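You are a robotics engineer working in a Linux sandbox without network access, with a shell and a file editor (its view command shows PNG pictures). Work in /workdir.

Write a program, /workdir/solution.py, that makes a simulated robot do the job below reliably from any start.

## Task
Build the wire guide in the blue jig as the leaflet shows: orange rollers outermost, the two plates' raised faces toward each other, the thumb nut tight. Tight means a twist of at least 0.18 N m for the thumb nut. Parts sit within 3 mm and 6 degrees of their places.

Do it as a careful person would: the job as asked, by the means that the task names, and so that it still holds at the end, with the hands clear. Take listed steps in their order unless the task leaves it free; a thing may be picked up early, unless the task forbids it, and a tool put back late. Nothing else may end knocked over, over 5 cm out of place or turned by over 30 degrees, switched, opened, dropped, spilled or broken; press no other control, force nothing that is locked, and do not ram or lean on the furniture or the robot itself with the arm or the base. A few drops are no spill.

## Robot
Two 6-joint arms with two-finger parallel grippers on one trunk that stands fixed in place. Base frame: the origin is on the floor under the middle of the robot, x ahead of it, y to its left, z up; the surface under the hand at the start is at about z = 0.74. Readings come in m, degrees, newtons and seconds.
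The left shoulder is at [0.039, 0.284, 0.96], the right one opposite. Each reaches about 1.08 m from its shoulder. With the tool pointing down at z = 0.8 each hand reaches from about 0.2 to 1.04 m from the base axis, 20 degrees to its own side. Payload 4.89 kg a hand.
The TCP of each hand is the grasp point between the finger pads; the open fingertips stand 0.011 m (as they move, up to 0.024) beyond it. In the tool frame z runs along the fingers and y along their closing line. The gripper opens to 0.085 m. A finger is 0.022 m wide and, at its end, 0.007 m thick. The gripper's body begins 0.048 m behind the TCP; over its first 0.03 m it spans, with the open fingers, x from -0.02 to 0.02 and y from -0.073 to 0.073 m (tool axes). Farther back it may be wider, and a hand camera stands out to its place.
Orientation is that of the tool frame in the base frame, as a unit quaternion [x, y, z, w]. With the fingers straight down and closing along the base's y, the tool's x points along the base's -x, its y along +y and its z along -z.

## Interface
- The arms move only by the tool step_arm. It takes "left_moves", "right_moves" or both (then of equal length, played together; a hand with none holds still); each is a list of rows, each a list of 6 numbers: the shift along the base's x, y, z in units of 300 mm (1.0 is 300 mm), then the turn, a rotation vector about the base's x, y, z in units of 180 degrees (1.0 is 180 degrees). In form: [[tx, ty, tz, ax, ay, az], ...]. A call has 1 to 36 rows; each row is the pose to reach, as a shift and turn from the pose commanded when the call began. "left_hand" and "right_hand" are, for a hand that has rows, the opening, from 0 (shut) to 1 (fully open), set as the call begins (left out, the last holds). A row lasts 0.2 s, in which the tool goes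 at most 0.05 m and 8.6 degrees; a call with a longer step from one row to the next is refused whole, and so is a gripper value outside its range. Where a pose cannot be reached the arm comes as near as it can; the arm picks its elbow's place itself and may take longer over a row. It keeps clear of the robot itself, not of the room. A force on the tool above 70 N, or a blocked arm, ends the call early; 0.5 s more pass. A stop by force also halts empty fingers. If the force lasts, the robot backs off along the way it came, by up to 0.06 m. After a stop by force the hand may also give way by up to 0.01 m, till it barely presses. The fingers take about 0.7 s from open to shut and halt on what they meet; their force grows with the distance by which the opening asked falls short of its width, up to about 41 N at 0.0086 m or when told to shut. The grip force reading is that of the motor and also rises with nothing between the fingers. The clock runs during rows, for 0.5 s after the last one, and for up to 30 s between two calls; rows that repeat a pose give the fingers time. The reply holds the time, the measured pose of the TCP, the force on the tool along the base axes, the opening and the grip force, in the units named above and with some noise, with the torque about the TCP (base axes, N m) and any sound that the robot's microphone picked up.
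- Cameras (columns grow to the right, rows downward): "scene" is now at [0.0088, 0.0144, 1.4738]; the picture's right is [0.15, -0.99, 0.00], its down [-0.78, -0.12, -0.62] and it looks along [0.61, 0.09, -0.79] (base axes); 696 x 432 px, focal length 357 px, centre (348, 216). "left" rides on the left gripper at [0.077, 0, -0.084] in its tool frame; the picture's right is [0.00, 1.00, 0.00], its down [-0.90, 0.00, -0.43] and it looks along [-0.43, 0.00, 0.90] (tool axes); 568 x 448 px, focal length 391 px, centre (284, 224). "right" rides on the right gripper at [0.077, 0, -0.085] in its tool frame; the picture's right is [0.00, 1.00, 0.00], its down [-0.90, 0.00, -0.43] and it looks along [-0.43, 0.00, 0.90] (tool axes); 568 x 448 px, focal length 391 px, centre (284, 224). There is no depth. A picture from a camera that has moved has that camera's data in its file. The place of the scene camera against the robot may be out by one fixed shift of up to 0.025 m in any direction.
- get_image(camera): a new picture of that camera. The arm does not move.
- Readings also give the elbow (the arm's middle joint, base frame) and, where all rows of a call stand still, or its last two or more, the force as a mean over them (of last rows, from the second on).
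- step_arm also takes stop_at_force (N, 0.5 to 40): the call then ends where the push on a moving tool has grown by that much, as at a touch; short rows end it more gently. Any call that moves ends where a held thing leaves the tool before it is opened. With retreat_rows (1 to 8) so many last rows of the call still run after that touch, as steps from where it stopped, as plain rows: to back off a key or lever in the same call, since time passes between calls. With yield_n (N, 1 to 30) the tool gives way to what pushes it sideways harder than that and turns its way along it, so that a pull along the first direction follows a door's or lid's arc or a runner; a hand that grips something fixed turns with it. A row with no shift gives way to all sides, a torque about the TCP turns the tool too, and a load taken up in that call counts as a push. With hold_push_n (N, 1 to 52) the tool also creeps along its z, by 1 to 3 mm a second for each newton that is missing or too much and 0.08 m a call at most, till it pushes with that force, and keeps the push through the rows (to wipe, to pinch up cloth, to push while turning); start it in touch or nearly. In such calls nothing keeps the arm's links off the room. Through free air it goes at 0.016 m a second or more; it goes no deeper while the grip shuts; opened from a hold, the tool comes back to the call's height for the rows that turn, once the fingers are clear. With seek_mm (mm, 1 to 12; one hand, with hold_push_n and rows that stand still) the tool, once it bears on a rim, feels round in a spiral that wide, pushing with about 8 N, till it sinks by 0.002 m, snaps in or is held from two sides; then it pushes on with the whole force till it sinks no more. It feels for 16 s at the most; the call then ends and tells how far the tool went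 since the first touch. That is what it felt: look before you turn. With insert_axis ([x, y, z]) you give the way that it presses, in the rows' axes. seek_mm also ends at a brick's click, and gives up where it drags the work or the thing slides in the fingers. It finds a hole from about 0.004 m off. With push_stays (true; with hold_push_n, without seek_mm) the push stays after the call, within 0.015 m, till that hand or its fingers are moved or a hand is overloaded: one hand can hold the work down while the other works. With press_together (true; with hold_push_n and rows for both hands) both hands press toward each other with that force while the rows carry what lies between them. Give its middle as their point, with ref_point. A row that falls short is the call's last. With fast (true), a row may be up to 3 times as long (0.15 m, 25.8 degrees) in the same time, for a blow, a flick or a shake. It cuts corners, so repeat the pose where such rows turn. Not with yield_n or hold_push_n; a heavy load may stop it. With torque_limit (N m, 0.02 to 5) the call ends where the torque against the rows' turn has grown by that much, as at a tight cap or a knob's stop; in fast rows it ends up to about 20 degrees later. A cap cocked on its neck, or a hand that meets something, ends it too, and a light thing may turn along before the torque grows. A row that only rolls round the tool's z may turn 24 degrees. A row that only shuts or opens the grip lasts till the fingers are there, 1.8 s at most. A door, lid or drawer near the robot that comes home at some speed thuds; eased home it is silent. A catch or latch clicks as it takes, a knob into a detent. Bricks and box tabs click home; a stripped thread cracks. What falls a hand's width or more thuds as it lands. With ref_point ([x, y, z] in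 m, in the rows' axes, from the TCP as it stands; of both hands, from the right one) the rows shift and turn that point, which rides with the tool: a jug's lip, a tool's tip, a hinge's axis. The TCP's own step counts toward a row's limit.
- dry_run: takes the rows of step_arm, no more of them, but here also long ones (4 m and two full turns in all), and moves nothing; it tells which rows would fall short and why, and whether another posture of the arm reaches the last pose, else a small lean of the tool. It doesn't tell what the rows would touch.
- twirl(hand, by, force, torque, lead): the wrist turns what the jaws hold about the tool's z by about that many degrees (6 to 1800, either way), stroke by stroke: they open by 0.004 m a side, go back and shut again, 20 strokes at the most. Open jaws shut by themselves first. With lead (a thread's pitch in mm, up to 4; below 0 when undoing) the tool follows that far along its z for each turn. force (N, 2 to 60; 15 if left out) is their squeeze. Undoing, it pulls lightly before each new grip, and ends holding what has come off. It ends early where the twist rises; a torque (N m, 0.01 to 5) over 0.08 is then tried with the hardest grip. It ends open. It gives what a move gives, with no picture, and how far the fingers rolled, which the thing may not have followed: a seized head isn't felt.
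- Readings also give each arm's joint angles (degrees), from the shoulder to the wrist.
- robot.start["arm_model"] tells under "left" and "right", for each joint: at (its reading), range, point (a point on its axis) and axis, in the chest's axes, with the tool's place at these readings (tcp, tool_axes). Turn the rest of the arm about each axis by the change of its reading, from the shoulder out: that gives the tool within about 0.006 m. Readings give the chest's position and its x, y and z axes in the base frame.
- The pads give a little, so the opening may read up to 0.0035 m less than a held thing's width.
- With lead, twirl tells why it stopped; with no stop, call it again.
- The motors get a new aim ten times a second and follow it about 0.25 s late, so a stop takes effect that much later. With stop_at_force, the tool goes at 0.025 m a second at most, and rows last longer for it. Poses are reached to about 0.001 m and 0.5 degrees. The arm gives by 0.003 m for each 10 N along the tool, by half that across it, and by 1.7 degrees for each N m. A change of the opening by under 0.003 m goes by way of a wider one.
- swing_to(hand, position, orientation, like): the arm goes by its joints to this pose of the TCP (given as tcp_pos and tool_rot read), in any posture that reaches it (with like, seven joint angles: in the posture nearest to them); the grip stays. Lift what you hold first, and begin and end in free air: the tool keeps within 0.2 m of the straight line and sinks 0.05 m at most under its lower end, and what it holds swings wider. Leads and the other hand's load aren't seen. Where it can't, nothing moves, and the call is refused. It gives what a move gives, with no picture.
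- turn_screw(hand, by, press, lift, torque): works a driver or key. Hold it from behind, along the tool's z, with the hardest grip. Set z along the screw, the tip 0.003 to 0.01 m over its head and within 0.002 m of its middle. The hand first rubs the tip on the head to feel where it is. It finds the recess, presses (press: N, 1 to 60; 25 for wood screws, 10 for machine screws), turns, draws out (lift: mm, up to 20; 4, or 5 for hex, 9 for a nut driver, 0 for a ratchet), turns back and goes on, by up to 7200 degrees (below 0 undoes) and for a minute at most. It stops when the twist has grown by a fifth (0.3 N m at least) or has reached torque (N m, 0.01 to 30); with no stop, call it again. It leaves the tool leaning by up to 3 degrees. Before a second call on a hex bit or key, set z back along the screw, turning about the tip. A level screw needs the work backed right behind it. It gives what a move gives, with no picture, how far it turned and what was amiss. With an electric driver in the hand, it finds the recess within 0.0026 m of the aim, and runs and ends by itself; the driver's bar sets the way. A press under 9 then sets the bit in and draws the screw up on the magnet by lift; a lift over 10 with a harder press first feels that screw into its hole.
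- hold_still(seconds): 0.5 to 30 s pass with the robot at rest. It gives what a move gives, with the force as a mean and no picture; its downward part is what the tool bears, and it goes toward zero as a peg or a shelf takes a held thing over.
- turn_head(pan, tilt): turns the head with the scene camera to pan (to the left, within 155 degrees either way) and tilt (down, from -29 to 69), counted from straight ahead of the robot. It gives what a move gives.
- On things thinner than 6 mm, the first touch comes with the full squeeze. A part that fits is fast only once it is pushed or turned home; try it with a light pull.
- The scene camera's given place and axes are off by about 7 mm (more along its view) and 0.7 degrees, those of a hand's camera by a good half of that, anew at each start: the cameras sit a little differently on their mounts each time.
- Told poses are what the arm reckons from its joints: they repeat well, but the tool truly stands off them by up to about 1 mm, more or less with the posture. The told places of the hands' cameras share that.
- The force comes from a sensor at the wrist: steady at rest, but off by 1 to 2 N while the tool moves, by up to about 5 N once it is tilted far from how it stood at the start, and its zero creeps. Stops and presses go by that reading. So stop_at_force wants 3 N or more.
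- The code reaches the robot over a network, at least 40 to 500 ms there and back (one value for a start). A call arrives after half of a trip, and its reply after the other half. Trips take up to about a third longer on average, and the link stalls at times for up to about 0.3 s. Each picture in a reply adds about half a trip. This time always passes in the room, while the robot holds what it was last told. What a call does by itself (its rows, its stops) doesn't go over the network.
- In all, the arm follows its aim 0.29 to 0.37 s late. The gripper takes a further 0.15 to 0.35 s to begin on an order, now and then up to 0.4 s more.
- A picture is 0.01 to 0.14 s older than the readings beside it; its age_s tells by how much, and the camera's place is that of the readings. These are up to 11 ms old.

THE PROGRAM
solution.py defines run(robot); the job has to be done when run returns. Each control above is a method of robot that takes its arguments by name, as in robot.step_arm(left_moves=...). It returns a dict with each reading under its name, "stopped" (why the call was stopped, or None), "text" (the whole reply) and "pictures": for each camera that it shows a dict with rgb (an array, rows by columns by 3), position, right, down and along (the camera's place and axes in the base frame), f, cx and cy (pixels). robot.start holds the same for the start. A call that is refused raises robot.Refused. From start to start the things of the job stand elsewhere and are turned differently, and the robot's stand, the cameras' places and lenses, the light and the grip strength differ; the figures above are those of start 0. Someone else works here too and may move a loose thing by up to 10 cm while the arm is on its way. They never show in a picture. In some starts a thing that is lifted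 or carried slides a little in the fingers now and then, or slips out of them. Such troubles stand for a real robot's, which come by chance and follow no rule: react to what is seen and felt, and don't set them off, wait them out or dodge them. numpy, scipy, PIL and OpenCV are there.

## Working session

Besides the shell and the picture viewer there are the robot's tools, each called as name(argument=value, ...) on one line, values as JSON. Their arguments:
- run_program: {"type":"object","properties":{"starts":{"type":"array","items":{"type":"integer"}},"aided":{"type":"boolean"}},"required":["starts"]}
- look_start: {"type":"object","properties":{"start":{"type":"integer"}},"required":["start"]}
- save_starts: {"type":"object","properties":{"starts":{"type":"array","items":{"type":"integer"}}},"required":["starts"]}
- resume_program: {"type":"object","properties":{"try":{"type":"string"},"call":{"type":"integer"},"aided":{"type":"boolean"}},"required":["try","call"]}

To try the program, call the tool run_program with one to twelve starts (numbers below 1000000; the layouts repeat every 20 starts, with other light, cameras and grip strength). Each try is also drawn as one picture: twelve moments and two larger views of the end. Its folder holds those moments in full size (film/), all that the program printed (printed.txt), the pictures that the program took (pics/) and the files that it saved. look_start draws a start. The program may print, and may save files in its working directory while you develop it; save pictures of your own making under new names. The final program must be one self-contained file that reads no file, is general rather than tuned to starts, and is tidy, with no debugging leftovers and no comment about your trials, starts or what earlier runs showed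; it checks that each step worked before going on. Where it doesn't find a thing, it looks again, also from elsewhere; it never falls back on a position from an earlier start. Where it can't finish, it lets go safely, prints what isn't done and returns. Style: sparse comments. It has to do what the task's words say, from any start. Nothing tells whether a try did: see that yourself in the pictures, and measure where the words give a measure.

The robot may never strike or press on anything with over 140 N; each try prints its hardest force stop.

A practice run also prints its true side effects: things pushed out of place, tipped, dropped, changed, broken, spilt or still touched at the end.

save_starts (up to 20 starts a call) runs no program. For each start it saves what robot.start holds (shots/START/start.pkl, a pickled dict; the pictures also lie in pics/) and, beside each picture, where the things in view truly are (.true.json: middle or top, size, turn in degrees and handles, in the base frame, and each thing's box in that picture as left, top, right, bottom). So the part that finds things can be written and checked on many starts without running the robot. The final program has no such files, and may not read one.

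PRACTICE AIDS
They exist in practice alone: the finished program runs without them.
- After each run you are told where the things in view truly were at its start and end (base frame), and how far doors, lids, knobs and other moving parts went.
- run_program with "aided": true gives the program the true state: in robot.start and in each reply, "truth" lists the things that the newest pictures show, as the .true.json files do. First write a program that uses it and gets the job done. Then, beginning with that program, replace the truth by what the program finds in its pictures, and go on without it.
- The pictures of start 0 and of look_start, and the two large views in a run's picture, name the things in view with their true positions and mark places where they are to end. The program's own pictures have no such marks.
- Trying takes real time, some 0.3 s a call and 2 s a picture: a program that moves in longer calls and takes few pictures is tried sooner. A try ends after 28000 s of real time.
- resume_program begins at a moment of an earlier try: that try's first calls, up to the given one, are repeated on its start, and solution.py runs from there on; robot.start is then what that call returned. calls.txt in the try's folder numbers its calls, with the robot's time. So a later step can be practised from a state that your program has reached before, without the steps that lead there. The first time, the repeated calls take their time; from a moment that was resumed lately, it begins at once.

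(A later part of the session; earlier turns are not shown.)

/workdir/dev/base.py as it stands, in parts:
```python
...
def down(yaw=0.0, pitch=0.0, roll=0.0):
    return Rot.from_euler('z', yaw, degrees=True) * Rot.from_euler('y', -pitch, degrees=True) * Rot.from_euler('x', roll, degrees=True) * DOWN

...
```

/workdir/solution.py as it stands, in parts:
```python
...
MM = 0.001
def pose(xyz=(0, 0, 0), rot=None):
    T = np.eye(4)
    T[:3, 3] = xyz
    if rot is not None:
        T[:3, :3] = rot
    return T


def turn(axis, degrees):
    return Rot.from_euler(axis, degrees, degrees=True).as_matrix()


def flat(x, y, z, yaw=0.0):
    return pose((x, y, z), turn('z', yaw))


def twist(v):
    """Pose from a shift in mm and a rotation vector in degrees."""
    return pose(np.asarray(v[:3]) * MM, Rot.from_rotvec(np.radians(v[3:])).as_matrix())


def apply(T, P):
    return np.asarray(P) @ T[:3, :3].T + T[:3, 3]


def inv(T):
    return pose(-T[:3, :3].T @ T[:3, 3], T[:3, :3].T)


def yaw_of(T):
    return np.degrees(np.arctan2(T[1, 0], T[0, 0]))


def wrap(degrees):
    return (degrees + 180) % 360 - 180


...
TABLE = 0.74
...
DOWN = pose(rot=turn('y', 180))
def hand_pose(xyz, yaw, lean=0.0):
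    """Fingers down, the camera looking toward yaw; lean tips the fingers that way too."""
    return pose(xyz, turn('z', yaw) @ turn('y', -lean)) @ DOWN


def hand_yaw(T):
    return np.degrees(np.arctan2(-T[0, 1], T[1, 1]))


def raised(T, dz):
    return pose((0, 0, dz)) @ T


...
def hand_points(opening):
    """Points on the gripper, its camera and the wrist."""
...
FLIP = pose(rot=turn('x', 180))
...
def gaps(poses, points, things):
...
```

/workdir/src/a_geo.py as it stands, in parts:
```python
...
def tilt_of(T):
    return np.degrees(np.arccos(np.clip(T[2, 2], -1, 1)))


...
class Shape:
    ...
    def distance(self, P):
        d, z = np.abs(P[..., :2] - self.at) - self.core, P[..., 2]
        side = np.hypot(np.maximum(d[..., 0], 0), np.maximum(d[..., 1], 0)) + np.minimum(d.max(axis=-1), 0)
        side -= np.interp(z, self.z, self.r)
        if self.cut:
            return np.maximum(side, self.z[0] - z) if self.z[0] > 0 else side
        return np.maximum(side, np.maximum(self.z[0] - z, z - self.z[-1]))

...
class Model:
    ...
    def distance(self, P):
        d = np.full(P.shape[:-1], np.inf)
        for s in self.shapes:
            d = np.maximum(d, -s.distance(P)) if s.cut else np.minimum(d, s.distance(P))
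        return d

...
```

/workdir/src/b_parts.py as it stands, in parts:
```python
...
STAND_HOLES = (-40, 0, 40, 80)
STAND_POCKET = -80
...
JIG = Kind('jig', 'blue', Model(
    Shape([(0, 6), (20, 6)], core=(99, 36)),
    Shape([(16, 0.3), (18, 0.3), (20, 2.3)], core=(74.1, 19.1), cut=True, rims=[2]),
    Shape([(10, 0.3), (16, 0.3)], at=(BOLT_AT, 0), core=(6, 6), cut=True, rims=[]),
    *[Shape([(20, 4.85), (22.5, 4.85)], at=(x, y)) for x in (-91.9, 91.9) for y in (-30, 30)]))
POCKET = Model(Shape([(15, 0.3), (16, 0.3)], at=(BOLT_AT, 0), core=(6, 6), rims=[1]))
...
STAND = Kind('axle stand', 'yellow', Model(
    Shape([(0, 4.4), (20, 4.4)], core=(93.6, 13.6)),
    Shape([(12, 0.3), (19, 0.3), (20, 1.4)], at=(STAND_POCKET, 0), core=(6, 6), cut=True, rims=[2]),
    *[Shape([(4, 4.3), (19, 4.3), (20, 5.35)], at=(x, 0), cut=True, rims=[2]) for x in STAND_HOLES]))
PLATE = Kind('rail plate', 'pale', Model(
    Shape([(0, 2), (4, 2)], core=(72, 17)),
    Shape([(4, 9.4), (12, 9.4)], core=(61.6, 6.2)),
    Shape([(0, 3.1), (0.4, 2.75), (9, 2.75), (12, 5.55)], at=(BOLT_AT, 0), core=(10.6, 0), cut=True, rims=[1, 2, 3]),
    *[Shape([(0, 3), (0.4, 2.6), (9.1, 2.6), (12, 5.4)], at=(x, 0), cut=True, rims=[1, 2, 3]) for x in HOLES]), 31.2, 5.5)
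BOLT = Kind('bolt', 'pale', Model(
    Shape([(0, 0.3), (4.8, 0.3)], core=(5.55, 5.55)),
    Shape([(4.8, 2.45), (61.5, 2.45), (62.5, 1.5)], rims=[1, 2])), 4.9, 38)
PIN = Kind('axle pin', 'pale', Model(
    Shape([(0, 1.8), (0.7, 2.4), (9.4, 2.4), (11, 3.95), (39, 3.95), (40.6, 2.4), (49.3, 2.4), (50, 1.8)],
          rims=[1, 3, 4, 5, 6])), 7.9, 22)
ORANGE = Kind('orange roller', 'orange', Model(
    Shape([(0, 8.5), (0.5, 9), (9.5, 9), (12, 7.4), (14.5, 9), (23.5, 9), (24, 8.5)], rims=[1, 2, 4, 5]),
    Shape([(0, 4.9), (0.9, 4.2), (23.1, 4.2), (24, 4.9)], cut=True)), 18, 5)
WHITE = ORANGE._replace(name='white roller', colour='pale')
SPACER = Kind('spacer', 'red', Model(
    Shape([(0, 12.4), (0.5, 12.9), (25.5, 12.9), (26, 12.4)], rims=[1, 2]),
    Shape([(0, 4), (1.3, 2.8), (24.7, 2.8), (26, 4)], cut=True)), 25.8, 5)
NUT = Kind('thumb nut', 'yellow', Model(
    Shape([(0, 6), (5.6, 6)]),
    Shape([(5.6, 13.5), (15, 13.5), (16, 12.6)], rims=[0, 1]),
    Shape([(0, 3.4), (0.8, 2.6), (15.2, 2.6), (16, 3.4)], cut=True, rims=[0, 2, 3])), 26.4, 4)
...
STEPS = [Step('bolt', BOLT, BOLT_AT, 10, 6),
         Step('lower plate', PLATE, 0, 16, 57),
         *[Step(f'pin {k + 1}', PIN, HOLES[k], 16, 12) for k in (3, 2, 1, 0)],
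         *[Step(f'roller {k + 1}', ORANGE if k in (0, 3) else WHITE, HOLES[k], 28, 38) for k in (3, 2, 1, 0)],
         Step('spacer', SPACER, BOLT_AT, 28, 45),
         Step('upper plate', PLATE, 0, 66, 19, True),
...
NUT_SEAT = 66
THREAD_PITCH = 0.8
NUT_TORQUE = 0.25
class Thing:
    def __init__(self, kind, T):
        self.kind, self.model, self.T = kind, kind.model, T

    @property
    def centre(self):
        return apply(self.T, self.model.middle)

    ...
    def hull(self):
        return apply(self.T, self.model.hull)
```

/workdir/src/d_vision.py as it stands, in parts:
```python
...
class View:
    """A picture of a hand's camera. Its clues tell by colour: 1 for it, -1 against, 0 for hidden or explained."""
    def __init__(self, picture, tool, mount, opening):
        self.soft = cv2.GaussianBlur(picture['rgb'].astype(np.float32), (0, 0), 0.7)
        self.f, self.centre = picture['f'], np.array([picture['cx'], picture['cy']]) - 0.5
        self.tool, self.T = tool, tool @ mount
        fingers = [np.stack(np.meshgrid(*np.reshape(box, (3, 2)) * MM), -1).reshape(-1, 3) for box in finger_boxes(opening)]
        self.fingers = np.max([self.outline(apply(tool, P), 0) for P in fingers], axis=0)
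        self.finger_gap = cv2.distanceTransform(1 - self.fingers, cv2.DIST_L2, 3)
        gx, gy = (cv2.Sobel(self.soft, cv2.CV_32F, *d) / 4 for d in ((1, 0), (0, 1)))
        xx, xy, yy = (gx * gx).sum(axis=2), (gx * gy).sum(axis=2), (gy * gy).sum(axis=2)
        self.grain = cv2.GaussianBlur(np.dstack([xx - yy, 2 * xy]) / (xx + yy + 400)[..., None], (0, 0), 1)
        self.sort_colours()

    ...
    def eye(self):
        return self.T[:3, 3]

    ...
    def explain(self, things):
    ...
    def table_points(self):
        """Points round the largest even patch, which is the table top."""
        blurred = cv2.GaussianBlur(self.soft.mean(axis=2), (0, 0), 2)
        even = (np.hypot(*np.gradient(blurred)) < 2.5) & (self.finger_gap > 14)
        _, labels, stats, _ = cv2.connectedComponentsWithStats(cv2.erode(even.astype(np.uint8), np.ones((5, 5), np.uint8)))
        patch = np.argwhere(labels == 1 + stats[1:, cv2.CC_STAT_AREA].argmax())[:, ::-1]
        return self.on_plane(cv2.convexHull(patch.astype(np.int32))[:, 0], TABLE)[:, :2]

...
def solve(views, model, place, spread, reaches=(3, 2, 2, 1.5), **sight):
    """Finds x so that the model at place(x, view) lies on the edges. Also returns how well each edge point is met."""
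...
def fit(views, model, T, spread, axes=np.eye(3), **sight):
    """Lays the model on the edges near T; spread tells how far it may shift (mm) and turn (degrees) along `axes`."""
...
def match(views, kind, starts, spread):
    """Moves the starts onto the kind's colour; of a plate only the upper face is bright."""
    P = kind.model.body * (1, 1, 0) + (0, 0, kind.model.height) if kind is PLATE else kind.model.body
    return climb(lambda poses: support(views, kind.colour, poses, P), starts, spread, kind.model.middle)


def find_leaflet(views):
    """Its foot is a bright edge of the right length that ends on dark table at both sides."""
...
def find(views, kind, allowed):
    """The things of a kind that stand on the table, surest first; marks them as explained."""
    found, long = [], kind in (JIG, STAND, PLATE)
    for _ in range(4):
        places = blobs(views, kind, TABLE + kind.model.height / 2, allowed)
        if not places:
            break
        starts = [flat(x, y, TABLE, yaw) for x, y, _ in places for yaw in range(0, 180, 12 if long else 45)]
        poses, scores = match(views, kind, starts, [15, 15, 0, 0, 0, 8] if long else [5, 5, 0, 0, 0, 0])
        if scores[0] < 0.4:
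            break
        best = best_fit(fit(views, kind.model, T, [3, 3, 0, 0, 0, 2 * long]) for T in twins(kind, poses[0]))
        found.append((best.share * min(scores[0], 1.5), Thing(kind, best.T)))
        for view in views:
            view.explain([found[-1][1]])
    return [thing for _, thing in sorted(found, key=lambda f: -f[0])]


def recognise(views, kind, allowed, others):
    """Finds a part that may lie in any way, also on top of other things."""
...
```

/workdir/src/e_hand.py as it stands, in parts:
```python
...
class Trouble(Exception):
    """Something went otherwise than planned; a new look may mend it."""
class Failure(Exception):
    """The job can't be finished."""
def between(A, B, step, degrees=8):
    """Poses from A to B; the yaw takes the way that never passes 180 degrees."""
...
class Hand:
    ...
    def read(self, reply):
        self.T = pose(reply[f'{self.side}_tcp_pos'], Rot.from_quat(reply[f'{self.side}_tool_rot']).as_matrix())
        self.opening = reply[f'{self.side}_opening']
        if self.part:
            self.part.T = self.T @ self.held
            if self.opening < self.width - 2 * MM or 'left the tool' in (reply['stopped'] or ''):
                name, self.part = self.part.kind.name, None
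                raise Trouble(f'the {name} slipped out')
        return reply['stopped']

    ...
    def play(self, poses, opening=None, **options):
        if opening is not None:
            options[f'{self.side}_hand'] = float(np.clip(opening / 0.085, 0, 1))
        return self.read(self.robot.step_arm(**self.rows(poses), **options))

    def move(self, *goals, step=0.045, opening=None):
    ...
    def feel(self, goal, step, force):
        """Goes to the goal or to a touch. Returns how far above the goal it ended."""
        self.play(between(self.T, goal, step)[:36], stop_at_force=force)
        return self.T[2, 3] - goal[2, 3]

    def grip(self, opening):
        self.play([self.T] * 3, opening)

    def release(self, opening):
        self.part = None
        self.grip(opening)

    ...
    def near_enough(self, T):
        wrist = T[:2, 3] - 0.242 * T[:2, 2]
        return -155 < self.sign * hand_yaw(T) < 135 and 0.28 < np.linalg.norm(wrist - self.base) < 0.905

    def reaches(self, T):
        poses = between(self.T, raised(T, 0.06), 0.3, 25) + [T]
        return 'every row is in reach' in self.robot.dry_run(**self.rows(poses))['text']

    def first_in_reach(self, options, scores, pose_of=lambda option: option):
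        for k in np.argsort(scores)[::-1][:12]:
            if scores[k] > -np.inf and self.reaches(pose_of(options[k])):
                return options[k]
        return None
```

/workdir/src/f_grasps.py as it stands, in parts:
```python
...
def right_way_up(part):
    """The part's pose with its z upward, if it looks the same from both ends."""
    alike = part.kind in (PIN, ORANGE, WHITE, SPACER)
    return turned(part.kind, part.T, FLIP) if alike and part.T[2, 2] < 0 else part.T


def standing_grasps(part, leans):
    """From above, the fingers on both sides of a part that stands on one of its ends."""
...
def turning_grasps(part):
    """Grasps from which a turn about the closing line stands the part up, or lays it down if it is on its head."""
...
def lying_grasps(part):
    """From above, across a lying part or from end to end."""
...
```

```bash
cd /workdir && python3 - <<'E'
p='src/e_hand.py'; s=open(p).read()
s=s.replace('''            if self.opening < self.width - 2 * MM or 'left the tool' in (reply['stopped'] or ''):
                name, self.part = self.part.kind.name, None
                raise Trouble(f'the {name} slipped out')
''','''            name = self.part.kind.name
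            if self.opening < 1.5 * MM or 'left the tool' in (reply['stopped'] or ''):
                self.part = None
                raise Trouble(f'the {name} slipped out')
            if abs(self.opening - self.width) > 2 * MM:
                self.width = self.opening
                raise Trouble(f'the {name} shifted in the fingers')
''')
s=s.replace('''        """Goes to the goal or to a touch. Returns how far above the goal it ended."""
        self.play(between(self.T, goal, step)[:36], stop_at_force=force)
        return self.T[2, 3] - goal[2, 3]
''','''        """Goes straight down to the goal, or till it touches something."""
        height = self.T[2, 3] - goal[2, 3]
        return self.play(between(raised(goal, height), goal, max(step, height / 35)), stop_at_force=force)
''')
s=s[:s.index("    def first_in_reach(")].rstrip()+"\n\n"
open(p,'w').write(s)
p='src/b_parts.py'; s=open(p).read()
s=s.replace('''    def __init__(self, kind, T):
        self.kind, self.model, self.T = kind, kind.model, T
''','''    """slot: its pose in the axle stand, if it is there; sure: whether its pose is known well enough to grasp it."""

    def __init__(self, kind, T, slot=None, sure=True):
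        self.kind, self.model, self.T, self.slot, self.sure = kind, kind.model, T, slot, sure
''')
open(p,'w').write(s)
p='src/d_vision.py'; s=open(p).read()
s=s.replace("Thing(kind, best.T)))","Thing(kind, best.T, sure=best.share > 0.5 and scores[0] > 0.7)))")
s=s.replace("        self.tool, self.T = tool, tool @ mount\n","        self.picture, self.tool, self.opening, self.T = picture, tool, opening, tool @ mount\n")
open(p,'w').write(s)
E
cat > src/g_cell.py <<'E'

# ---------------------------------------------------------------- the work place

HIGH = 1.05
# x, y, yaw, lean of the left hand: the usual round, and a wider one that looks from other sides
ROUND = [(0.6, 0.38, 0, 10), (0.35, 0.38, 0, 0), (0.35, 0.1, 0, 0), (0.35, -0.18, 0, 0), (0.6, -0.18, 0, 10), (0.6, 0.1, 0, 10)]
WIDE_ROUND = [(0.74, 0.55, -60, 0), (0.6, 0.66, 0, 5), (0.35, 0.64, 0, 0), (0.45, 0.25, -90, 0), (0.3, -0.22, -60, 5),
              (0.55, -0.22, -45, 20), (0.7, -0.05, -30, 10), (0.78, 0.2, -90, 0), (0.7, 0.1, 80, 0)]
# yaw and lean of close views
ANGLES = [(70, 0), (10, -15), (-45, 15), (-90, 0)]


class Cell:
    """Knows where things are, and moves the hands among them."""

    def __init__(self, robot):
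        self.robot, self.left, self.right = robot, Hand(robot, 'left'), Hand(robot, 'right')
        self.leaflet = self.jig = self.stand = None
        self.loose, self.built, self.table = [], [], np.zeros((0, 2), np.float32)

    def things(self, *but):
        return [t for t in (self.leaflet, self.jig, self.stand, *self.built, *self.loose) if t and t not in but]

    def near(self, place, radius, *but):
        return [t for t in self.things(self.leaflet, *but) if t.model.distance(apply(inv(t.T), place)) < radius]

    def on_table(self, place, margin=0.0):
        return cv2.pointPolygonTest(self.table, (float(place[0]), float(place[1])), True) > margin

    def needed(self, kind):
        return sum(step.kind is kind for step in STEPS[len(self.built):])

    def park(self, hand):
        goal = hand_pose((0.35, 0.52 * hand.sign, HIGH), 0)
        if np.linalg.norm(hand.T[:3, 3] - goal[:3, 3]) > 0.01:
            self.carry(hand, goal)

    def travel(self, hand, goal, opening=None):
        self.park(self.right if hand is self.left else self.left)
        self.carry(hand, goal, opening)

    def carry(self, hand, goal, opening=None):
        """Up, across at the lowest height that clears everything, and down."""
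        points, things = hand.points(max(hand.opening, opening or 0)), self.things(hand.part)
        z = max(T[2, 3] + max(0, TABLE + 0.04 - apply(T, points)[:, 2].min()) for T in (hand.T, goal))
        for z in np.arange(z, z + 0.35, 0.012):
            A, B = raised(hand.T, z - hand.T[2, 3]), raised(goal, z - goal[2, 3])
            if gaps([A] + between(A, B, 0.015), points, things).min() > 0.012:
                break
        way = [T for T, end in ((A, hand.T), (B, goal)) if T[2, 3] - end[2, 3] > MM] + [goal]
        if opening is not None and way[0] is A and gaps([hand.T], points, things)[0] < 0.012:
            hand.move(way.pop(0))
        hand.move(*way, opening=opening)

    def look_at(self, hand, place, yaw, lean, distance):
        """A picture of the place from as near to this yaw, lean and distance as the hand can come."""
        changes = [(a, b, c) for a in (0, -15, 15, -30, 30, -50, 50) for b in (0, 10, 20, 30) for c in (0, 0.03, 0.06, 0.1, 0.16)]
        for a, b, c in sorted(changes, key=lambda v: abs(v[0]) / 20 + v[1] / 10 + v[2] / 0.04):
            T = hand_pose(place, yaw + a, lean + b) @ pose((0, 0, -distance - c))
            if hand.near_enough(T) and gaps([T], hand_points(0.085), self.things())[0] > 0.015 and hand.reaches(T):
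                self.travel(hand, T, 0.085)
                return hand.look()
        return None

    def look_round(self, hand, place, distance):
        angles = [(yaw * hand.sign, lean) for yaw, lean in ANGLES]
        angles = min(angles, angles[::-1], key=lambda a: abs(a[0][0] - hand_yaw(hand.T)))
        return [view for yaw, lean in angles if (view := self.look_at(hand, place, yaw, lean, distance))]

    def overlook(self, stations):
        views = []
        for x, y, yaw, lean in stations:
            self.travel(self.left, hand_pose((x, y, HIGH), yaw, lean), 0.085)
            views.append(self.left.look())
        self.table = cv2.convexHull(np.vstack([self.table] + [v.table_points() for v in views]).astype(np.float32))[:, 0]
        return views

    def calibrate(self, hand, thing):
        """Finds how the hand's camera truly sits, from views of a thing of known shape. Returns the thing's pose."""
        model, others = thing.model, self.near(thing.centre, 0.15, thing)
        views, seen = [], []
        for view in self.look_round(hand, apply(thing.T, (0, 0, model.height)), 0.09):
            T = match([view], thing.kind, [thing.T] * 20, [5, 5, 3, 0, 0, 1.5])[0][0]
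            T = fit([view], model, T, [3, 3, 3, 0.7, 0.7, 1], others=others).T
            views.append(view)
            seen.append(T)
        place = lambda x, view: view.T @ inv(view.tool @ hand.mount @ twist(x[:6])) @ thing.T @ twist(x[6:])
        spread = np.array([5, 5, 5, 1, 1, 1, 9, 9, 0.3, 0.01, 0.01, 3])
        misses = lambda x: np.concatenate([x / spread] + [
            (apply(place(x, v), model.body[:8]) - apply(T, model.body[:8])).ravel() / MM for v, T in zip(views, seen)])
        rough = least_squares(misses, np.zeros(12), loss='soft_l1').x
        x, met = solve(views, model, lambda x, view: place(rough + x, view), spread, (5, 4, 3, 2, 2, 1.5), others=others)
        if len(views) < 2 or (met > 0.2).mean() < 0.5:
            raise Trouble(f'the {hand.side} camera could not be checked against the {thing.kind.name}')
        hand.mount, hand.calibrated = hand.mount @ twist((rough + x)[:6]), True
        return thing.T @ twist((rough + x)[6:]), views

    def find_jig(self, views):
        """Finds the leaflet and the jig, and sets the left camera right by the jig."""
        self.leaflet = find_leaflet(views)
        for view in views:
            view.explain(self.things(self.jig))
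        self.jig = next(iter(find(views, JIG, self.on_table)), None)
        if not self.jig:
            raise Trouble('the jig is not in sight')
        T, close = self.calibrate(self.left, self.jig)
        close = [View(v.picture, v.tool, self.left.mount, v.opening) for v in close]
        self.jig.T = max((T, T @ flat(0, 0, 0, 180)), key=lambda T: fit(close, POCKET, T, [0.5, 0.5, 0, 0, 0, 0]).merit)
        views = [View(v.picture, v.tool, self.left.mount, v.opening) for v in views]
        self.leaflet = find_leaflet(views)
        return views

    def move_stand(self, T):
        self.stand.T = T
        for part in self.loose:
            if part.slot is not None:
                part.T = T @ part.slot

    def survey(self, wide=False):
        """Looks over the whole table and lists the loose things anew."""
        views = self.overlook(WIDE_ROUND + ROUND if wide else ROUND)
        if not self.left.calibrated:
            views = self.find_jig(views)
        self.loose = [part for part in self.loose if part.slot is not None]
        for view in views:
            view.explain(self.things(self.stand, *self.loose))
        stand = next((t for t in find(views, STAND, self.on_table) if t.sure), None)
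        if stand and not self.stand:
            self.stand = stand
            self.loose = [Thing(BOLT, None, flat(STAND_POCKET * MM, 0, 12 * MM))]
            self.loose += [Thing(PIN, None, flat(x * MM, 0, 4 * MM)) for x in STAND_HOLES]
        if stand:
            self.move_stand(stand.T)
        elif not self.stand:
            raise Trouble('the axle stand is not in sight')
        for view in views:
            view.explain([self.stand] + self.loose)
        for kind in (PLATE, ORANGE, SPACER, NUT, WHITE):
            self.loose += find(views, kind, self.on_table)[:self.needed(kind)]
        for kind in (PLATE, ORANGE, SPACER, NUT, WHITE, BOLT, PIN):
            while len(self.parts(kind)) < self.needed(kind) and (found := recognise(views, kind, self.on_table, [])):
                self.loose.append(Thing(kind, found.T, sure=False))
                for view in views:
                    view.explain(self.loose[-1:])

    def parts(self, kind):
        return [part for part in self.loose if part.kind is kind]

    def examine(self, part):
        """Finds out from several sides how a part lies that is at or near its listed place."""
        part.slot = None
        for _ in range(2):
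            place = part.centre
            views = self.look_round(self.left, place, 0.085)
            for view in views:
                view.explain(self.things(part))
            allowed = lambda p: self.on_table(p) and np.linalg.norm(p - place) < 0.14
            found = recognise(views, part.kind, allowed, self.near(place, 0.08, part))
            if not found:
                break
            part.T, part.sure = settled(part.kind, found.T), found.share > 0.4
            if part.sure and np.linalg.norm(part.centre - place) < 0.03:
                return
        if not (found and part.sure):
            self.loose.remove(part)
            raise Trouble(f'the {part.kind.name} is not where it was')

    def check_place(self, view, part):
        """Refines the part's place by a view from right above it. Tells whether it is there."""
        others = self.near(part.centre, 0.06, part)
        if part.slot is not None:
            stand = fit([view], STAND.model, self.stand.T, [3, 3, 0.3, 0, 0, 1.5], others=self.near(self.stand.centre, 0.1, self.stand))
            if stand.share < 0.45:
                raise Trouble('the axle stand is not where it was')
            self.move_stand(stand.T)
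            return True
        spins = part.kind in (PLATE, BOLT) or 15 < tilt_of(part.T) < 165
        found = fit([view], part.model, part.T, [3, 3, 0.2, 0, 0, 2 * spins], others=others)
        if found.share < 0.5:
            return False
        part.T = found.T
        view.explain(self.things())
        close = lambda p: np.linalg.norm(p - part.centre) < 0.09
        if any(t.sure for kind in (PLATE, ORANGE, SPACER, NUT, WHITE) for t in find([view], kind, close)):
            raise Trouble('something has been put beside the ' + part.kind.name)
        return True

E
cat >> src/d_vision.py <<'E'

def settled(kind, T):
    """A pose that is close to resting on the table is put right on it."""
    if apply(T, kind.model.hull)[:, 2].min() > TABLE + 2.5 * MM:
        return T
    axis, middle = T[:3, 2], apply(T, kind.model.middle)
    rests = [np.array([0, 0, np.sign(axis[2])])] + [axis * (1, 1, 0)] * (kind not in (BOLT, PLATE))
    rest = max(rests, key=lambda r: r @ axis)
    if rest @ axis > np.cos(np.radians(5 if kind is PLATE else 8)) ** 2:
        T = pose(middle, Rot.from_rotvec(np.cross(axis, rest)).as_matrix()) @ pose(-middle) @ T
    return raised(T, TABLE - apply(T, kind.model.hull)[:, 2].min())

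E
cat > src/h_job.py <<'E'

# ---------------------------------------------------------------- the job

class Job(Cell):
    def goal(self, step):
        return self.jig.T @ flat(step.x * MM, 0, step.z * MM) @ (FLIP if step.flipped else np.eye(4))

    def choose_grasp(self, hand, part, grasps):
        """The grasp in reach with the most room on both sides of the fingers, and the opening for it."""
        things, options = self.things(part), []
        for grasp in grasps:
            if not hand.near_enough(grasp.T):
                continue
            for slack in (14, 8, 5):
                opening = grasp.width + slack * MM
                gap, above = gaps([grasp.T, raised(grasp.T, 5 * MM)], hand.points(opening), things) / MM
                if gap > 0.4 and above > 1.5:
                    awkward = abs(hand_yaw(grasp.T) + 45 * hand.sign) / 100
                    options.append((min(above, slack / 2, 6) - grasp.cost - awkward, grasp, opening))
                    if above > slack / 2:
                        break
        options.sort(key=lambda option: -option[0])
        return next((option[1:] for option in options[:25] if hand.reaches(option[1].T)), None)

    def pick(self, hand, part, grasp, opening):
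        """Takes the part. Returns False if it turned out to lie otherwise than listed."""
        if not hand.calibrated:
            self.calibrate(hand, self.stand)
        G, before = grasp.T, part.T
        above = part.hull[:, 2].max() - apply(G, hand.points(opening))[:, 2].min() + (0.022 if part.slot is None else 0.032)
        self.travel(hand, raised(G, above), opening)
        if not self.check_place(hand.look(), part):
            part.sure = False
            return False
        G = part.T @ inv(before) @ G
        if gaps([raised(G, 2 * MM)], hand.points(opening), self.things(part))[0] < 0.5 * MM:
            return False
        hand.move(raised(G, above - 0.012), step=0.01)
        hand.feel(G, 4 * MM, 6)
        if hand.T[2, 3] - G[2, 3] > 2 * MM:
            raise Trouble(f'the fingers met something on the way to the {part.kind.name}')
        hand.grip(0)
        if not max(grasp.width - 3.5 * MM, 1.5 * MM) < hand.opening < grasp.width + 2 * MM:
            hand.release(opening)
            raise Trouble(f'the fingers missed the {part.kind.name}')
        held = inv(G) @ part.T
        held[:3, 3] += apply(inv(hand.T), part.centre) * (1, 0, 1) - apply(held, part.model.middle)
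        hand.part, hand.held, hand.width, part.slot = part, held, hand.opening, None
        hand.move(raised(hand.T, 0.025), step=0.008)
        return True

    def check_hold(self, hand):
        """Sees whether the part has slid in the fingers, and takes that into account."""
        part, view, look = hand.part, [hand.look()], dict(margin=2)
        still = fit(view, part.model, part.T, [0.3, 0.3, 0.3, 0, 0, 0], **look)
        slid = fit(view, part.model, part.T, [0, 0, 6, 0, 0, 0], **look)
        if part.kind is PLATE or slid.share < 0.4:
            slid = fit(view, part.model, slid.T, [3, 0, 3, 0, 4, 0], hand.T[:3, :3], **look)
        if max(still.share, slid.share) < 0.35:
            raise Trouble(f'the {part.kind.name} sits askew in the fingers')
        if np.abs(apply(slid.T, part.model.hull) - part.hull).max() > 1.5 * MM and slid.merit > 0.9 * still.merit:
            part.T, hand.held = slid.T, inv(hand.T) @ slid.T

    def free_places(self, part):
        """Places on the open table that both hands reach, nearest first."""
        grid = np.array([(x, y, TABLE) for x in np.arange(0.3, 0.76, 0.03) for y in np.arange(-0.25, 0.5, 0.03)])
        grid = np.array([p for p in grid if self.on_table(p, 0.09) and np.linalg.norm(p[:2] - self.left.base) < 0.8])
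        room = np.min([t.model.distance(apply(inv(t.T), grid)) for t in self.things(part)], axis=0)
        room -= np.linalg.norm(part.model.hull - part.model.middle, axis=1).max()
        cost = np.linalg.norm(grid - part.centre, axis=1) - 8 * np.minimum(room, 0.06)
        return grid[np.argsort(cost)][room[np.argsort(cost)] > 0.015]

    def landing(self, hand, part, held, width, upright):
        """A pose of the hand in which the held part rests on the table, or a pin stands in the axle stand."""
        kind, axis = part.kind, DOWN[:3, :3] @ held[:3, 2]
        plumb = np.degrees(np.arctan2(axis[0], axis[2]))
        if abs(axis[1]) > 0.7:
            leans = [] if upright else [0]
        else:
            turns = (0,) + (180,) * (kind not in (BOLT, NUT)) if upright else (90, -90) * (kind is not PLATE)
            leans = [lean for lean in wrap(plumb + np.array(turns)) if FLATTEST - 7 < lean < STEEPEST + 4]
        if upright and kind is PIN:
            taken = [t.slot[0, 3] / MM for t in self.parts(PIN) if t.slot is not None]
            places = [apply(self.stand.T, (x * MM, 0, 4 * MM)) for x in STAND_HOLES if not np.isclose(x, taken).any()]
        else:
            places = self.free_places(part)[:40:2]
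        options = []
        for lean in leans:
            for rank, place in enumerate(places):
                outward = np.degrees(np.arctan2(*(place[:2] - hand.base)[::-1]))
                # A flat hand must lie across the arm, or the wrist would come down on the table.
                yaws = [outward + side + d for side in (90, -90) for d in range(-30, 31, 10)] if lean < -35 else range(-120, 121, 20)
                for yaw in yaws:
                    P = hand_pose((0, 0, 0), yaw, lean)
                    T = P @ held
                    P[:3, 3] = place - (*apply(T, part.model.middle)[:2], apply(T, part.model.hull)[:, 2].min())
                    foot_astray = 0 if upright else abs(np.degrees(np.arctan2(-T[1, 2], -T[0, 2])) + 30) / 40
                    if hand.near_enough(P):
                        options.append((rank / 2 + foot_astray + abs(wrap(yaw - hand_yaw(part.T @ inv(held)))) / 90, P))
        points, things = hand_points(round(width + 10 * MM, 3)), self.things(part)
        options.sort(key=lambda option: option[0])
        return next((P for _, P in options[:200] if gaps([raised(P, 5 * MM)], points, things)[0] > 2.5 * MM
                     and gaps([raised(P, 0.012)], points, things)[0] > 8 * MM and hand.reaches(P)), None)

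    def set_down(self, hand):
        part = hand.part
        for upright in (True, False):
            P = self.landing(hand, part, hand.held, hand.width, upright)
            if P is not None:
                break
        else:
            raise Failure(f'there is no room to put the {part.kind.name} down')
        racked = upright and part.kind is PIN
        self.travel(hand, raised(P, 0.028 if racked else 0.014))
        hand.feel(raised(P, -5 * MM), 2 * MM, 4)
        short = hand.T[2, 3] - P[2, 3]
        if racked and short > 8 * MM:
            hand.play([hand.T] * 2, hold_push_n=6, seek_mm=4, insert_axis=[0, 0, -1])
            short = hand.T[2, 3] - P[2, 3]
        hand.release(hand.width + 10 * MM)
        hand.move(raised(hand.T, 0.05), step=0.012)
        part.T, part.sure = settled(part.kind, raised(part.T, -short)), racked or upright and short < 8 * MM
        if racked:
            part.slot = flat(min(STAND_HOLES, key=lambda x: abs(x * MM - apply(inv(self.stand.T), part.centre)[0])) * MM, 0, 4 * MM)
            self.move_stand(self.stand.T)
            if short > 8 * MM:
                part.slot = None
                raise Trouble('the pin did not go into the axle stand')

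    def rearrange(self, part):
        """Stands a fallen part up, or takes a part to where the left hand can do more with it."""
        tilt = tilt_of(right_way_up(part))
        standing = part.kind is PLATE or tilt < 15
        choices = [(self.left, turning_grasps(part))] * (not standing)
        for hand in (self.left, self.right):
            choices.append((hand, standing_grasps(part, (0, 12, 24, -15)) if standing or tilt > 165 else lying_grasps(part)))
        for hand, grasps in choices:
            if choice := self.choose_grasp(hand, part, grasps):
                if self.pick(hand, part, *choice):
                    self.set_down(hand)
                return
        raise Failure(f'neither hand can get at the {part.kind.name}')

    def fetch(self, step):
        """Works toward having the step's part in the left hand, and tells whether it is there."""
        parts = self.parts(step.kind)
        if len(parts) < self.needed(step.kind) and not (parts and self.searched):
            raise Trouble(f'a {step.kind.name} is missing')
        for part in parts:
            if not part.sure:
                self.examine(part)
        if step.kind is PLATE:
            parts = [part for part in parts if (part.T[2, 2] < 0) == step.flipped]
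            if not parts:
                raise Trouble('no plate lies with the right face up')
        part = min(parts, key=lambda t: (t.slot is not None, np.linalg.norm(t.centre - self.jig.centre)))
        part.T = right_way_up(part)
        if step.kind is PLATE or tilt_of(part.T) < 15:
            leans = (0, 10, 18, 26) if step.kind in (PIN, BOLT) else (0,)
            if choice := self.choose_grasp(self.left, part, standing_grasps(part, leans)):
                return self.pick(self.left, part, *choice)
        self.rearrange(part)
        return False

    def seat(self, step):
        """The step's goal, spun so that the fingers hold the part across the jig or wherever they have room."""
        hand, goal = self.left, self.goal(step)
        goals = [goal @ flat(0, 0, 0, spin) for spin in range(0, 360, {PLATE: 360, BOLT: 90}.get(step.kind, 2))]
        wish = wrap(2 * yaw_of(goal) + 90) / 2 - 45 + 90 * (step.kind is BOLT) - 180 * (yaw_of(goal) > 0 and False)
        wish = wrap(2 * (yaw_of(goal) + 90)) / 2 - 90 * (step.kind is not BOLT)
        goals.sort(key=lambda T: abs(hand_yaw(T @ inv(hand.held)) - wish))
        points, things = hand_points(round(hand.width + 8 * MM, 3)), self.things(hand.part)
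        for T in goals:
            P = T @ inv(hand.held)
            if gaps([raised(P, 2 * MM)], points, things)[0] > 2 * MM and hand.reaches(P):
                return T
        raise Trouble(f'the hand has no room at the place of the {step.name}')

    def insert(self, step):
        """Lowers the held part into its place until it is felt to be home."""
        hand, goal = self.left, self.seat(step)
        aim = lambda dz: raised(goal @ inv(hand.held), dz * MM)
        short = lambda: (hand.T[2, 3] - aim(0)[2, 3]) / MM
        force = 5 if step.kind is NUT else 12
        self.travel(hand, aim(step.entry + 12))
        for _ in range(3):
            self.check_hold(hand)
            hand.move(aim(step.entry + 5), step=4 * MM)
            hand.feel(aim(-7), 3 * MM, force)
            if short() > 1.5:
                self.check_hold(hand)
            if short() > 1.5:
                hand.play([hand.T] * 2, hold_push_n=force, seek_mm=3, insert_axis=[0, 0, -1])
            if short() < (10 if step.kind in (ORANGE, WHITE, SPACER) else 1.8):
                return
            hand.move(raised(hand.T, (step.entry + 12 - short()) * MM), step=6 * MM)
        raise Trouble(f'the {step.name} does not go in')

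    def in_place(self, step, others, views=()):
        """Whether the step's part is seen in its place, in the given views or from two more sides."""
        goal = self.goal(step)
        top = apply(goal, step.kind.model.middle)
        loose = 1.5 * (step.kind in (PIN, BOLT))
        seen = lambda view: view and fit([view], step.kind.model, goal, [0.7, 0.7, 0.5, loose, loose, 0.3], others=others).share > 0.55
        return any(map(seen, views)) or any(seen(self.look_at(self.left, top, yaw, 0, 0.09)) for yaw in (-10, -60))

    def put(self, step):
        hand, part = self.left, self.left.part
        self.insert(step)
        hand.release(hand.width + 8 * MM)
        part.T = self.goal(step)
        hand.move(raised(hand.T, 0.045), step=0.01)
        if not self.in_place(step, self.built, [hand.look()]):
            raise Trouble(f'the {step.name} is not seen in its place')
        self.loose.remove(part)
        self.built.append(part)

    def tighten(self, step):
        """Sets the held nut on the bolt and runs it down until the twist has risen."""
        hand, nut = self.left, self.left.part
        self.insert(step)
        held, seat = hand.held, self.goal(step._replace(z=NUT_SEAT))
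        hand.part = None
        for _ in range(8):
            stopped = hand.read(self.robot.twirl(hand='left', by=1800, force=15, torque=NUT_TORQUE, lead=THREAD_PITCH))
            found = fit([hand.look()], NUT.model, raised(seat, (hand.T @ held)[2, 3] - seat[2, 3]), [0.5, 0.5, 3, 0, 0, 0], margin=4)
            nut.T, high = found.T, found.T[2, 3] - seat[2, 3]
            if found.share < 0.45:
                break
            if stopped and 'torque asked for' in stopped and high < 1.2 * MM:
                hand.move(raised(hand.T, 0.05), step=0.01)
                self.loose.remove(nut)
                self.built.append(nut)
                return
        raise Trouble('the thumb nut does not run down tight')

    def recover(self, count):
        """Frees the hands and finds out anew how things stand."""
        for hand in (self.left, self.right):
            if hand.part:
                self.set_down(hand)
        self.survey(wide=count > 0 and self.lacking)
        step = STEPS[len(self.built)]
        self.lacking = len([t for t in self.parts(step.kind) if t.sure]) < self.needed(step.kind)
        self.searched = count > 2
        if self.built and self.lacking and step.kind is not NUT and self.in_place(step, self.built):
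            self.built.append(Thing(step.kind, self.goal(step)))
            self.survey()

    def build(self):
        troubles, upset, self.lacking, self.searched = 0, True, True, False
        self.left.move(raised(self.left.T, max(0.0, HIGH - self.left.T[2, 3])))
        self.right.move(raised(self.right.T, max(0.0, HIGH - self.right.T[2, 3])))
        for _ in range(80):
            try:
                if upset:
                    self.recover(troubles)
                    upset = False
                step = STEPS[len(self.built)]
                if self.fetch(step):
                    (self.tighten if step.kind is NUT else self.put)(step)
                    troubles = 0
            except Trouble as trouble:
                print(f'Looking again: {trouble}.')
                troubles, upset = troubles + 1, True
                if troubles > 6:
                    raise Failure(trouble)
            if len(self.built) == len(STEPS):
                return
        raise Failure('too many tries')

    def withdraw(self):
        for hand in (self.left, self.right):
            if hand.part:
                self.set_down(hand)
            self.park(hand)


def run(robot):
    job = Job(robot)
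    try:
        job.build()
        print('The wire guide is built and the thumb nut is tight.')
    except (Failure, robot.Refused) as why:
        print(f'Stopped: {why}. Not done: {", ".join(step.name for step in STEPS[len(job.built):])}.')
    try:
        job.withdraw()
    except (Trouble, Failure, robot.Refused) as why:
        print(f'The hands could not be taken clear: {why}.')
E
sed -i '/yaw_of(goal) > 0 and False/d' src/h_job.py
cat > src/z_dev.py <<'E'


# ================================================================ dev harness
import pickle, time, traceback, sys
LOG, OUT = [], []
_print = print
def print(*a):
    OUT.append(' '.join(str(x) for x in a))
_run = run
def _names(ts): return [(t.kind.name, t.T.copy(), t.sure) for t in ts]
def _caller():
    f = sys._getframe(2); n = []
    while f:
        if f.f_code.co_name in ('survey', 'calibrate', 'examine', 'pick', 'check_hold', 'in_place', 'put', 'tighten', 'set_down'): n.append(f.f_code.co_name)
        f = f.f_back
    return n[0] if n else '?'
def run(robot):
    S = dict(job=None, truth=[], t0=time.time())
    init = Job.__init__
    def job_init(self, r):
        init(self, r); S['job'] = self
    Job.__init__ = job_init
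    def look(self):
        r = robot.get_image(camera=self.side); pic = r['pictures'][self.side]; j = S['job']
        S['truth'] = r.get('truth') or []
        small = dict(pic); small['rgb'] = cv2.imencode('.png', np.ascontiguousarray(pic['rgb']))[1]
        LOG.append(dict(tag=_caller(), pic=small, tool=self.T, mount=self.mount, opening=self.opening, side=self.side, truth=S['truth'], step=len(j.built),
                        things=_names(j.things()), held=(self.part.kind.name, self.held) if self.part else None))
        return View(pic, self.T, self.mount, self.opening)
    Hand.look = look
    TRUE = {'bolt': 'square head bolt'}
    def err(t):
        c = [u for u in S['truth'] if u['name'] == TRUE.get(t.kind.name, t.kind.name)]
        if not c: return f'{t.kind.name} {t.centre.round(3)} tilt {tilt_of(t.T):.0f}'
        u = min(c, key=lambda u: np.linalg.norm(t.centre - u['centre']))
        return f"{t.kind.name} {t.centre.round(3)} tilt {tilt_of(t.T):.0f}/{u['tilt']} err {((t.centre - u['centre']) * 1000).round(1)}"
    def wrap_method(cls, name, after=None, before=None):
        f = getattr(cls, name)
        def g(self, *a, **k):
            if before: before(self, *a, **k)
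            r = f(self, *a, **k)
            if after: after(self, r, *a, **k)
            return r
        setattr(cls, name, g)
    wrap_method(Cell, 'calibrate', lambda j, r, h, t: print(f'  cal {h.side} #{len(LOG)}', r[0][:3, 3].round(4), round(yaw_of(r[0]), 2), len(r[1])))
    wrap_method(Cell, 'survey', lambda j, r, **k: print(f'  survey #{len(LOG)}', k, [f"{t.kind.name}{'' if t.sure else '? ' + str(t.centre.round(3))}" for t in j.loose if t.slot is None]))
    wrap_method(Cell, 'examine', lambda j, r, t: print(f'  examine #{len(LOG)}', err(t)))
    wrap_method(Cell, 'check_place', lambda j, r, v, t: print(f'  place #{len(LOG)}', r, err(t)))
    wrap_method(Job, 'pick', lambda j, r, h, t, g, o: print(f'  pick {h.side} {r} yaw {hand_yaw(g.T):.0f} lean {np.degrees(np.arcsin(-g.T[2, 0])):.0f} slack {(o - g.width) * 1000:.0f} width {h.opening * 1000:.1f}'))
    def hold_before(j, h): S['held'] = h.held
    wrap_method(Job, 'check_hold', lambda j, r, h: print(f'  hold #{len(LOG)}', 'same' if h.held is S['held'] else 'SLID ' + str(((h.held - S['held'])[:3, 3] * 1000).round(1)), err(h.part)), hold_before)
    wrap_method(Job, 'insert', lambda j, r, s: print(f'  insert {s.name}: short {(j.left.part.T[2, 3] - j.goal(s)[2, 3]) * 1000:.1f} side {((j.left.part.T[:2, 3] - j.goal(s)[:2, 3]) * 1000).round(1)} t={S["t"]:.0f} real={time.time() - S["t0"]:.0f}'))
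    wrap_method(Job, 'in_place', lambda j, r, s, *a: print(f'  in_place #{len(LOG)} {s.name} {r}'))
    wrap_method(Job, 'set_down', lambda j, r, h: print(f'  set down {h.side} at {h.T[:3, 3].round(3)} yaw {hand_yaw(h.T):.0f} lean {np.degrees(np.arcsin(-h.T[2, 0])):.0f}'))
    def read_before(h, reply):
        S['t'] = reply.get('t', 0)
        extra = [l for l in reply['text'].split('\n') if not l.startswith(('t:', 'left', 'right', 'chest', 'head', 'stopped', 'truth'))]
        stop = reply['stopped']
        if reply is not robot.start and (extra or (stop and 'changed by as much' not in stop)): print('    >', stop, str(extra)[:300])
    wrap_method(Hand, 'read', None, read_before)
    if DROPS:
        rng = np.random.default_rng(int(abs(robot.start['pictures']['left']['rgb'].astype(int).sum())) + SEED); done = set()
        def drop(j, step):
            h = j.left
            if step.name in done or not any(step.name.startswith(d) for d in DROPS): return
            done.add(step.name)
            if rng.random() > DROP_CHANCE: return
            goal = raised(j.seat(step) @ inv(h.held), (step.entry + 12) * MM)
            f = rng.uniform(*DROP_AT); mid = between(h.T, goal, 0.002)
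            T = mid[min(len(mid) - 1, int(f * len(mid)))]; T = raised(T, max(h.T[2, 3], goal[2, 3]) - T[2, 3] + rng.uniform(0, 0.02))
            T = T @ pose(rot=turn('y', rng.uniform(*DROP_TILT) * (0.3 if step.kind is PLATE else 1)))
            while gaps([T], h.points(0.085), j.things(h.part))[0] < 0.01: T = raised(T, 0.005)
            if not h.reaches(T): return
            j.travel(h, T); print('  DROP', step.name, round(f, 2), h.part.centre.round(3), round(tilt_of(h.part.T)))
            h.release(h.width + 0.02); h.grip(0)
            raise Trouble('dropped on purpose')
        wrap_method(Job, 'insert', None, drop)
    if not TWIRL:
        def fake(j, step):
            j.insert(step); nut = j.left.part; j.left.release(0.04); j.left.move(raised(j.left.T, 0.05)); j.loose.remove(nut); j.built.append(nut)
        Job.tighten = fake
    try:
        _run(robot)
    except Exception:
        print(traceback.format_exc())
    pickle.dump(LOG, open('log.pkl', 'wb'))
    open('out.txt', 'w').write('\n'.join(OUT) + '\n')
    _print(OUT[-1][-400:])
E
cat > build.sh <<'E'
#!/bin/bash
# usage: build.sh final | build.sh dev "python settings"
cd /workdir
if [ "$1" = final ]; then cat src/[a-y]_*.py > solution.py
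else { cat src/[a-y]_*.py; echo; echo "DROPS, DROP_CHANCE, DROP_AT, DROP_TILT, SEED, TWIRL = (), 1, (0, 1), (30, 60), 0, False"; echo "$2"; cat src/z_dev.py; } > solution.py; fi
python3 -c "import ast;ast.parse(open('solution.py').read())" && wc -l solution.py
E
chmod +x build.sh; ./build.sh dev; python3 -m pyflakes solution.py 2>/dev/null | head
```

```text
1294 solution.py
```

```bash
cd /workdir && wc -l src/*.py
```

```text
  161 src/a_geo.py
   74 src/b_parts.py
   56 src/c_gripper.py
  277 src/d_vision.py
   94 src/e_hand.py
   66 src/f_grasps.py
  187 src/g_cell.py
  288 src/h_job.py
   88 src/z_dev.py
 1291 total
```

run_program(starts=[5,17], aided=true)

```text
start 5: the program ran to its end; ended at 435 s after 286 calls; force stops 0; side effects: none; picture: runs/010_start5/film.png
truly, at the start (base frame, m): square head bolt middle [0.637, -0.115, 0.783], turned -101.0 degrees; rail plate middle [0.451, 0.286, 0.746], turned -84.0 degrees; rail plate middle [0.687, 0.282, 0.746], turned -110.0 degrees; axle pin middle [0.63, -0.155, 0.769], turned -101.0 degrees; orange roller middle [0.686, -0.096, 0.752], turned -38.0 degrees; axle pin middle [0.623, -0.194, 0.769], turned -101.0 degrees; white roller middle [0.528, 0.195, 0.752], turned -6.0 degrees; axle pin middle [0.615, -0.233, 0.769], turned -101.0 degrees; white roller middle [0.833, -0.113, 0.752], turned -106.0 degrees; axle pin middle [0.608, -0.272, 0.769], turned -101.0 degrees; orange roller middle [0.381, -0.109, 0.752], turned 52.0 degrees; spacer middle [0.538, -0.132, 0.753], turned 165.0 degrees; thumb nut middle [0.73, 0.169, 0.748], turned 177.0 degrees; leaflet middle [0.892, 0.155, 0.873], turned -94.0 degrees; axle stand middle [0.623, -0.194, 0.75], turned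 -101.0 degrees
truly, at the end (base frame, m): square head bolt middle [0.637, -0.115, 0.783], turned -101.0 degrees; rail plate middle [0.451, 0.286, 0.746], turned -84.0 degrees; rail plate middle [0.687, 0.282, 0.746], turned -110.0 degrees; orange roller middle [0.686, -0.096, 0.752], turned -38.0 degrees; axle pin middle [0.623, -0.194, 0.769], turned -101.0 degrees; white roller middle [0.528, 0.195, 0.752], turned -6.0 degrees; white roller middle [0.833, -0.113, 0.752], turned -106.0 degrees; orange roller middle [0.381, -0.109, 0.752], turned 52.0 degrees; spacer middle [0.538, -0.132, 0.753], turned 165.0 degrees; thumb nut middle [0.73, 0.169, 0.748], turned 177.0 degrees
Stopped: the left camera could not be checked against the jig. Not done: bolt, lower plate, pin 4, pin 3, pin 2, pin 1, roller 4, roller 3, roller 2, roller 1, spacer, upper plate, thumb nut.

start 17: the program ran to its end; ended at 634 s after 364 calls; force stops 0; side effects: none; picture: runs/010_start17/film.png
truly, at the start (base frame, m): square head bolt middle [0.731, -0.071, 0.783], turned -91.0 degrees; rail plate middle [0.84, 0.356, 0.746], turned -91.0 degrees; rail plate middle [0.706, 0.35, 0.746], turned -119.0 degrees; axle pin middle [0.73, -0.111, 0.769], turned -91.0 degrees; orange roller middle [0.828, -0.189, 0.752], turned 10.0 degrees; axle pin middle [0.729, -0.151, 0.769], turned -91.0 degrees; white roller middle [0.879, -0.214, 0.752], turned -94.0 degrees; axle pin middle [0.728, -0.191, 0.769], turned -91.0 degrees; white roller middle [0.877, 0.021, 0.752], turned 180.0 degrees; axle pin middle [0.728, -0.231, 0.769], turned -91.0 degrees; orange roller middle [0.784, -0.176, 0.752], turned -131.0 degrees; spacer middle [0.606, 0.155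, 0.753], turned 133.0 degrees; thumb nut middle [0.653, -0.044, 0.748], turned 60.0 degrees; leaflet middle [1.019, 0.127, 0.873], turned -91.0 degrees; axle stand middle [0.729, -0.151, 0.75], turned -91.0 degrees
truly, at the end (base frame, m): square head bolt middle [0.731, -0.071, 0.783], turned -91.0 degrees; rail plate middle [0.84, 0.356, 0.746], turned -91.0 degrees; rail plate middle [0.706, 0.35, 0.746], turned -119.0 degrees; axle pin middle [0.73, -0.111, 0.769], turned -91.0 degrees; orange roller middle [0.828, -0.189, 0.752], turned 10.0 degrees; axle pin middle [0.729, -0.151, 0.769], turned -91.0 degrees; white roller middle [0.879, -0.214, 0.752], turned -94.0 degrees; axle pin middle [0.728, -0.191, 0.769], turned -91.0 degrees; white roller middle [0.877, 0.021, 0.752], turned 180.0 degrees; axle pin middle [0.773, 0.123, 0.763], turned -90.0 degrees; orange roller middle [0.784, -0.176, 0.752], turned -131.0 degrees; spacer middle [0.606, 0.155, 0.753], turned 133.0 degrees; thumb nut middle [0.653, -0.044, 0.748], turned 60.0 degrees
Stopped: the left arm fell short. Not done: bolt, lower plate, pin 4, pin 3, pin 2, pin 1, roller 4, roller 3, roller 2, roller 1, spacer, upper plate, thumb nut.
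```

```bash
cd /workdir && head -12 runs/010_start5/out.txt; echo; cat runs/010_start17/out.txt | cut -c1-250
```

```text
Looking again: the left camera could not be checked against the jig.
Looking again: the left camera could not be checked against the jig.
Looking again: the left camera could not be checked against the jig.
Looking again: the left camera could not be checked against the jig.
Looking again: the left camera could not be checked against the jig.
Looking again: the left camera could not be checked against the jig.
Looking again: the left camera could not be checked against the jig.
Stopped: the left camera could not be checked against the jig. Not done: bolt, lower plate, pin 4, pin 3, pin 2, pin 1, roller 4, roller 3, roller 2, roller 1, spacer, upper plate, thumb nut.

  cal left #10 [0.7601 0.0798 0.74  ] 90.35 4
  survey #10 {'wide': False} ['rail plate', 'rail plate', 'orange roller', 'orange roller', 'spacer', 'thumb nut', 'white roller', 'white roller']
  place #11 True bolt [ 0.728 -0.231  0.783] tilt 0/0 err [  -3.5 -160.2    0.2]
  pick left True yaw -1 lean 10 slack 14 width 4.9
  hold #12 same bolt [0.759 0.12  0.799] tilt 0/0 err [ 28.3 190.9  16.4]
  hold #13 same bolt [0.761 0.12  0.789] tilt 0/0 err [ 30.4 191.4   5.8]
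    > None ['the left tool went since the first touch: [0.0027, 0.0006, -0.0026]']
  hold #14 same bolt [0.763 0.121 0.795] tilt 0/0 err [ 31.9 191.9  12.5]
  hold #15 same bolt [0.761 0.12  0.786] tilt 0/0 err [ 29.7 191.1   3. ]
    > None ['the left tool went since the first touch: [0.0014, 0.002, -0.0029]']
  insert bolt: short 1.7 side [1.3 1.5] t=95 real=123
Looking again: the left arm fell short.
  survey #21 {'wide': False} ['rail plate', 'rail plate? [0.705 0.351 0.746]', 'orange roller', 'orange roller', 'spacer? [0.605 0.156 0.753]', 'thumb nut', 'white roller', 'white roller', 'bolt? [ 0.904 -0.552  0.758]']
Looking again: the bolt is not where it was.
  survey #36 {'wide': True} ['rail plate', 'rail plate', 'orange roller', 'orange roller', 'spacer', 'thumb nut', 'white roller', 'white roller', 'bolt? [ 0.328 -0.16   0.731]']
Looking again: the bolt is not where it was.
  survey #59 {'wide': True} ['rail plate', 'rail plate', 'orange roller', 'orange roller', 'spacer', 'thumb nut', 'white roller', 'white roller', 'bolt? [ 0.329 -0.168  0.729]']
Looking again: the bolt is not where it was.
  survey #82 {'wide': True} ['rail plate', 'rail plate', 'orange roller', 'orange roller', 'spacer', 'thumb nut', 'white roller', 'white roller', 'bolt? [ 0.329 -0.136  0.727]']
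Looking again: the bolt is not where it was.
  survey #105 {'wide': True} ['rail plate', 'rail plate', 'orange roller', 'orange roller', 'spacer', 'thumb nut', 'white roller', 'white roller', 'bolt? [ 0.329 -0.164  0.727]']
  examine #113 bolt [ 0.328 -0.051  0.748] tilt 90/0 err [-403.4   20.1  -35.5]
  place #114 False bolt [ 0.328 -0.051  0.748] tilt 90/0 err [-403.4   20.1  -35.5]
  pick left False yaw -89 lean 28 slack 14 width 19.2
  examine #122 bolt [0.328 0.017 0.748] tilt 89/0 err [-402.5   88.3  -34.6]
  place #123 True bolt [0.327 0.017 0.748] tilt 89/0 err [-404.3   87.9  -34.5]
Looking again: the fingers missed the bolt.
  survey #138 {'wide': True} ['rail plate', 'rail plate', 'orange roller', 'orange roller', 'spacer', 'thumb nut', 'white roller', 'white roller', 'bolt? [ 0.327 -0.41   0.752]']
Looking again: the left arm fell short.
Stopped: the left arm fell short. Not done: bolt, lower plate, pin 4, pin 3, pin 2, pin 1, roller 4, roller 3, roller 2, roller 1, spacer, upper plate, thumb nut.
```

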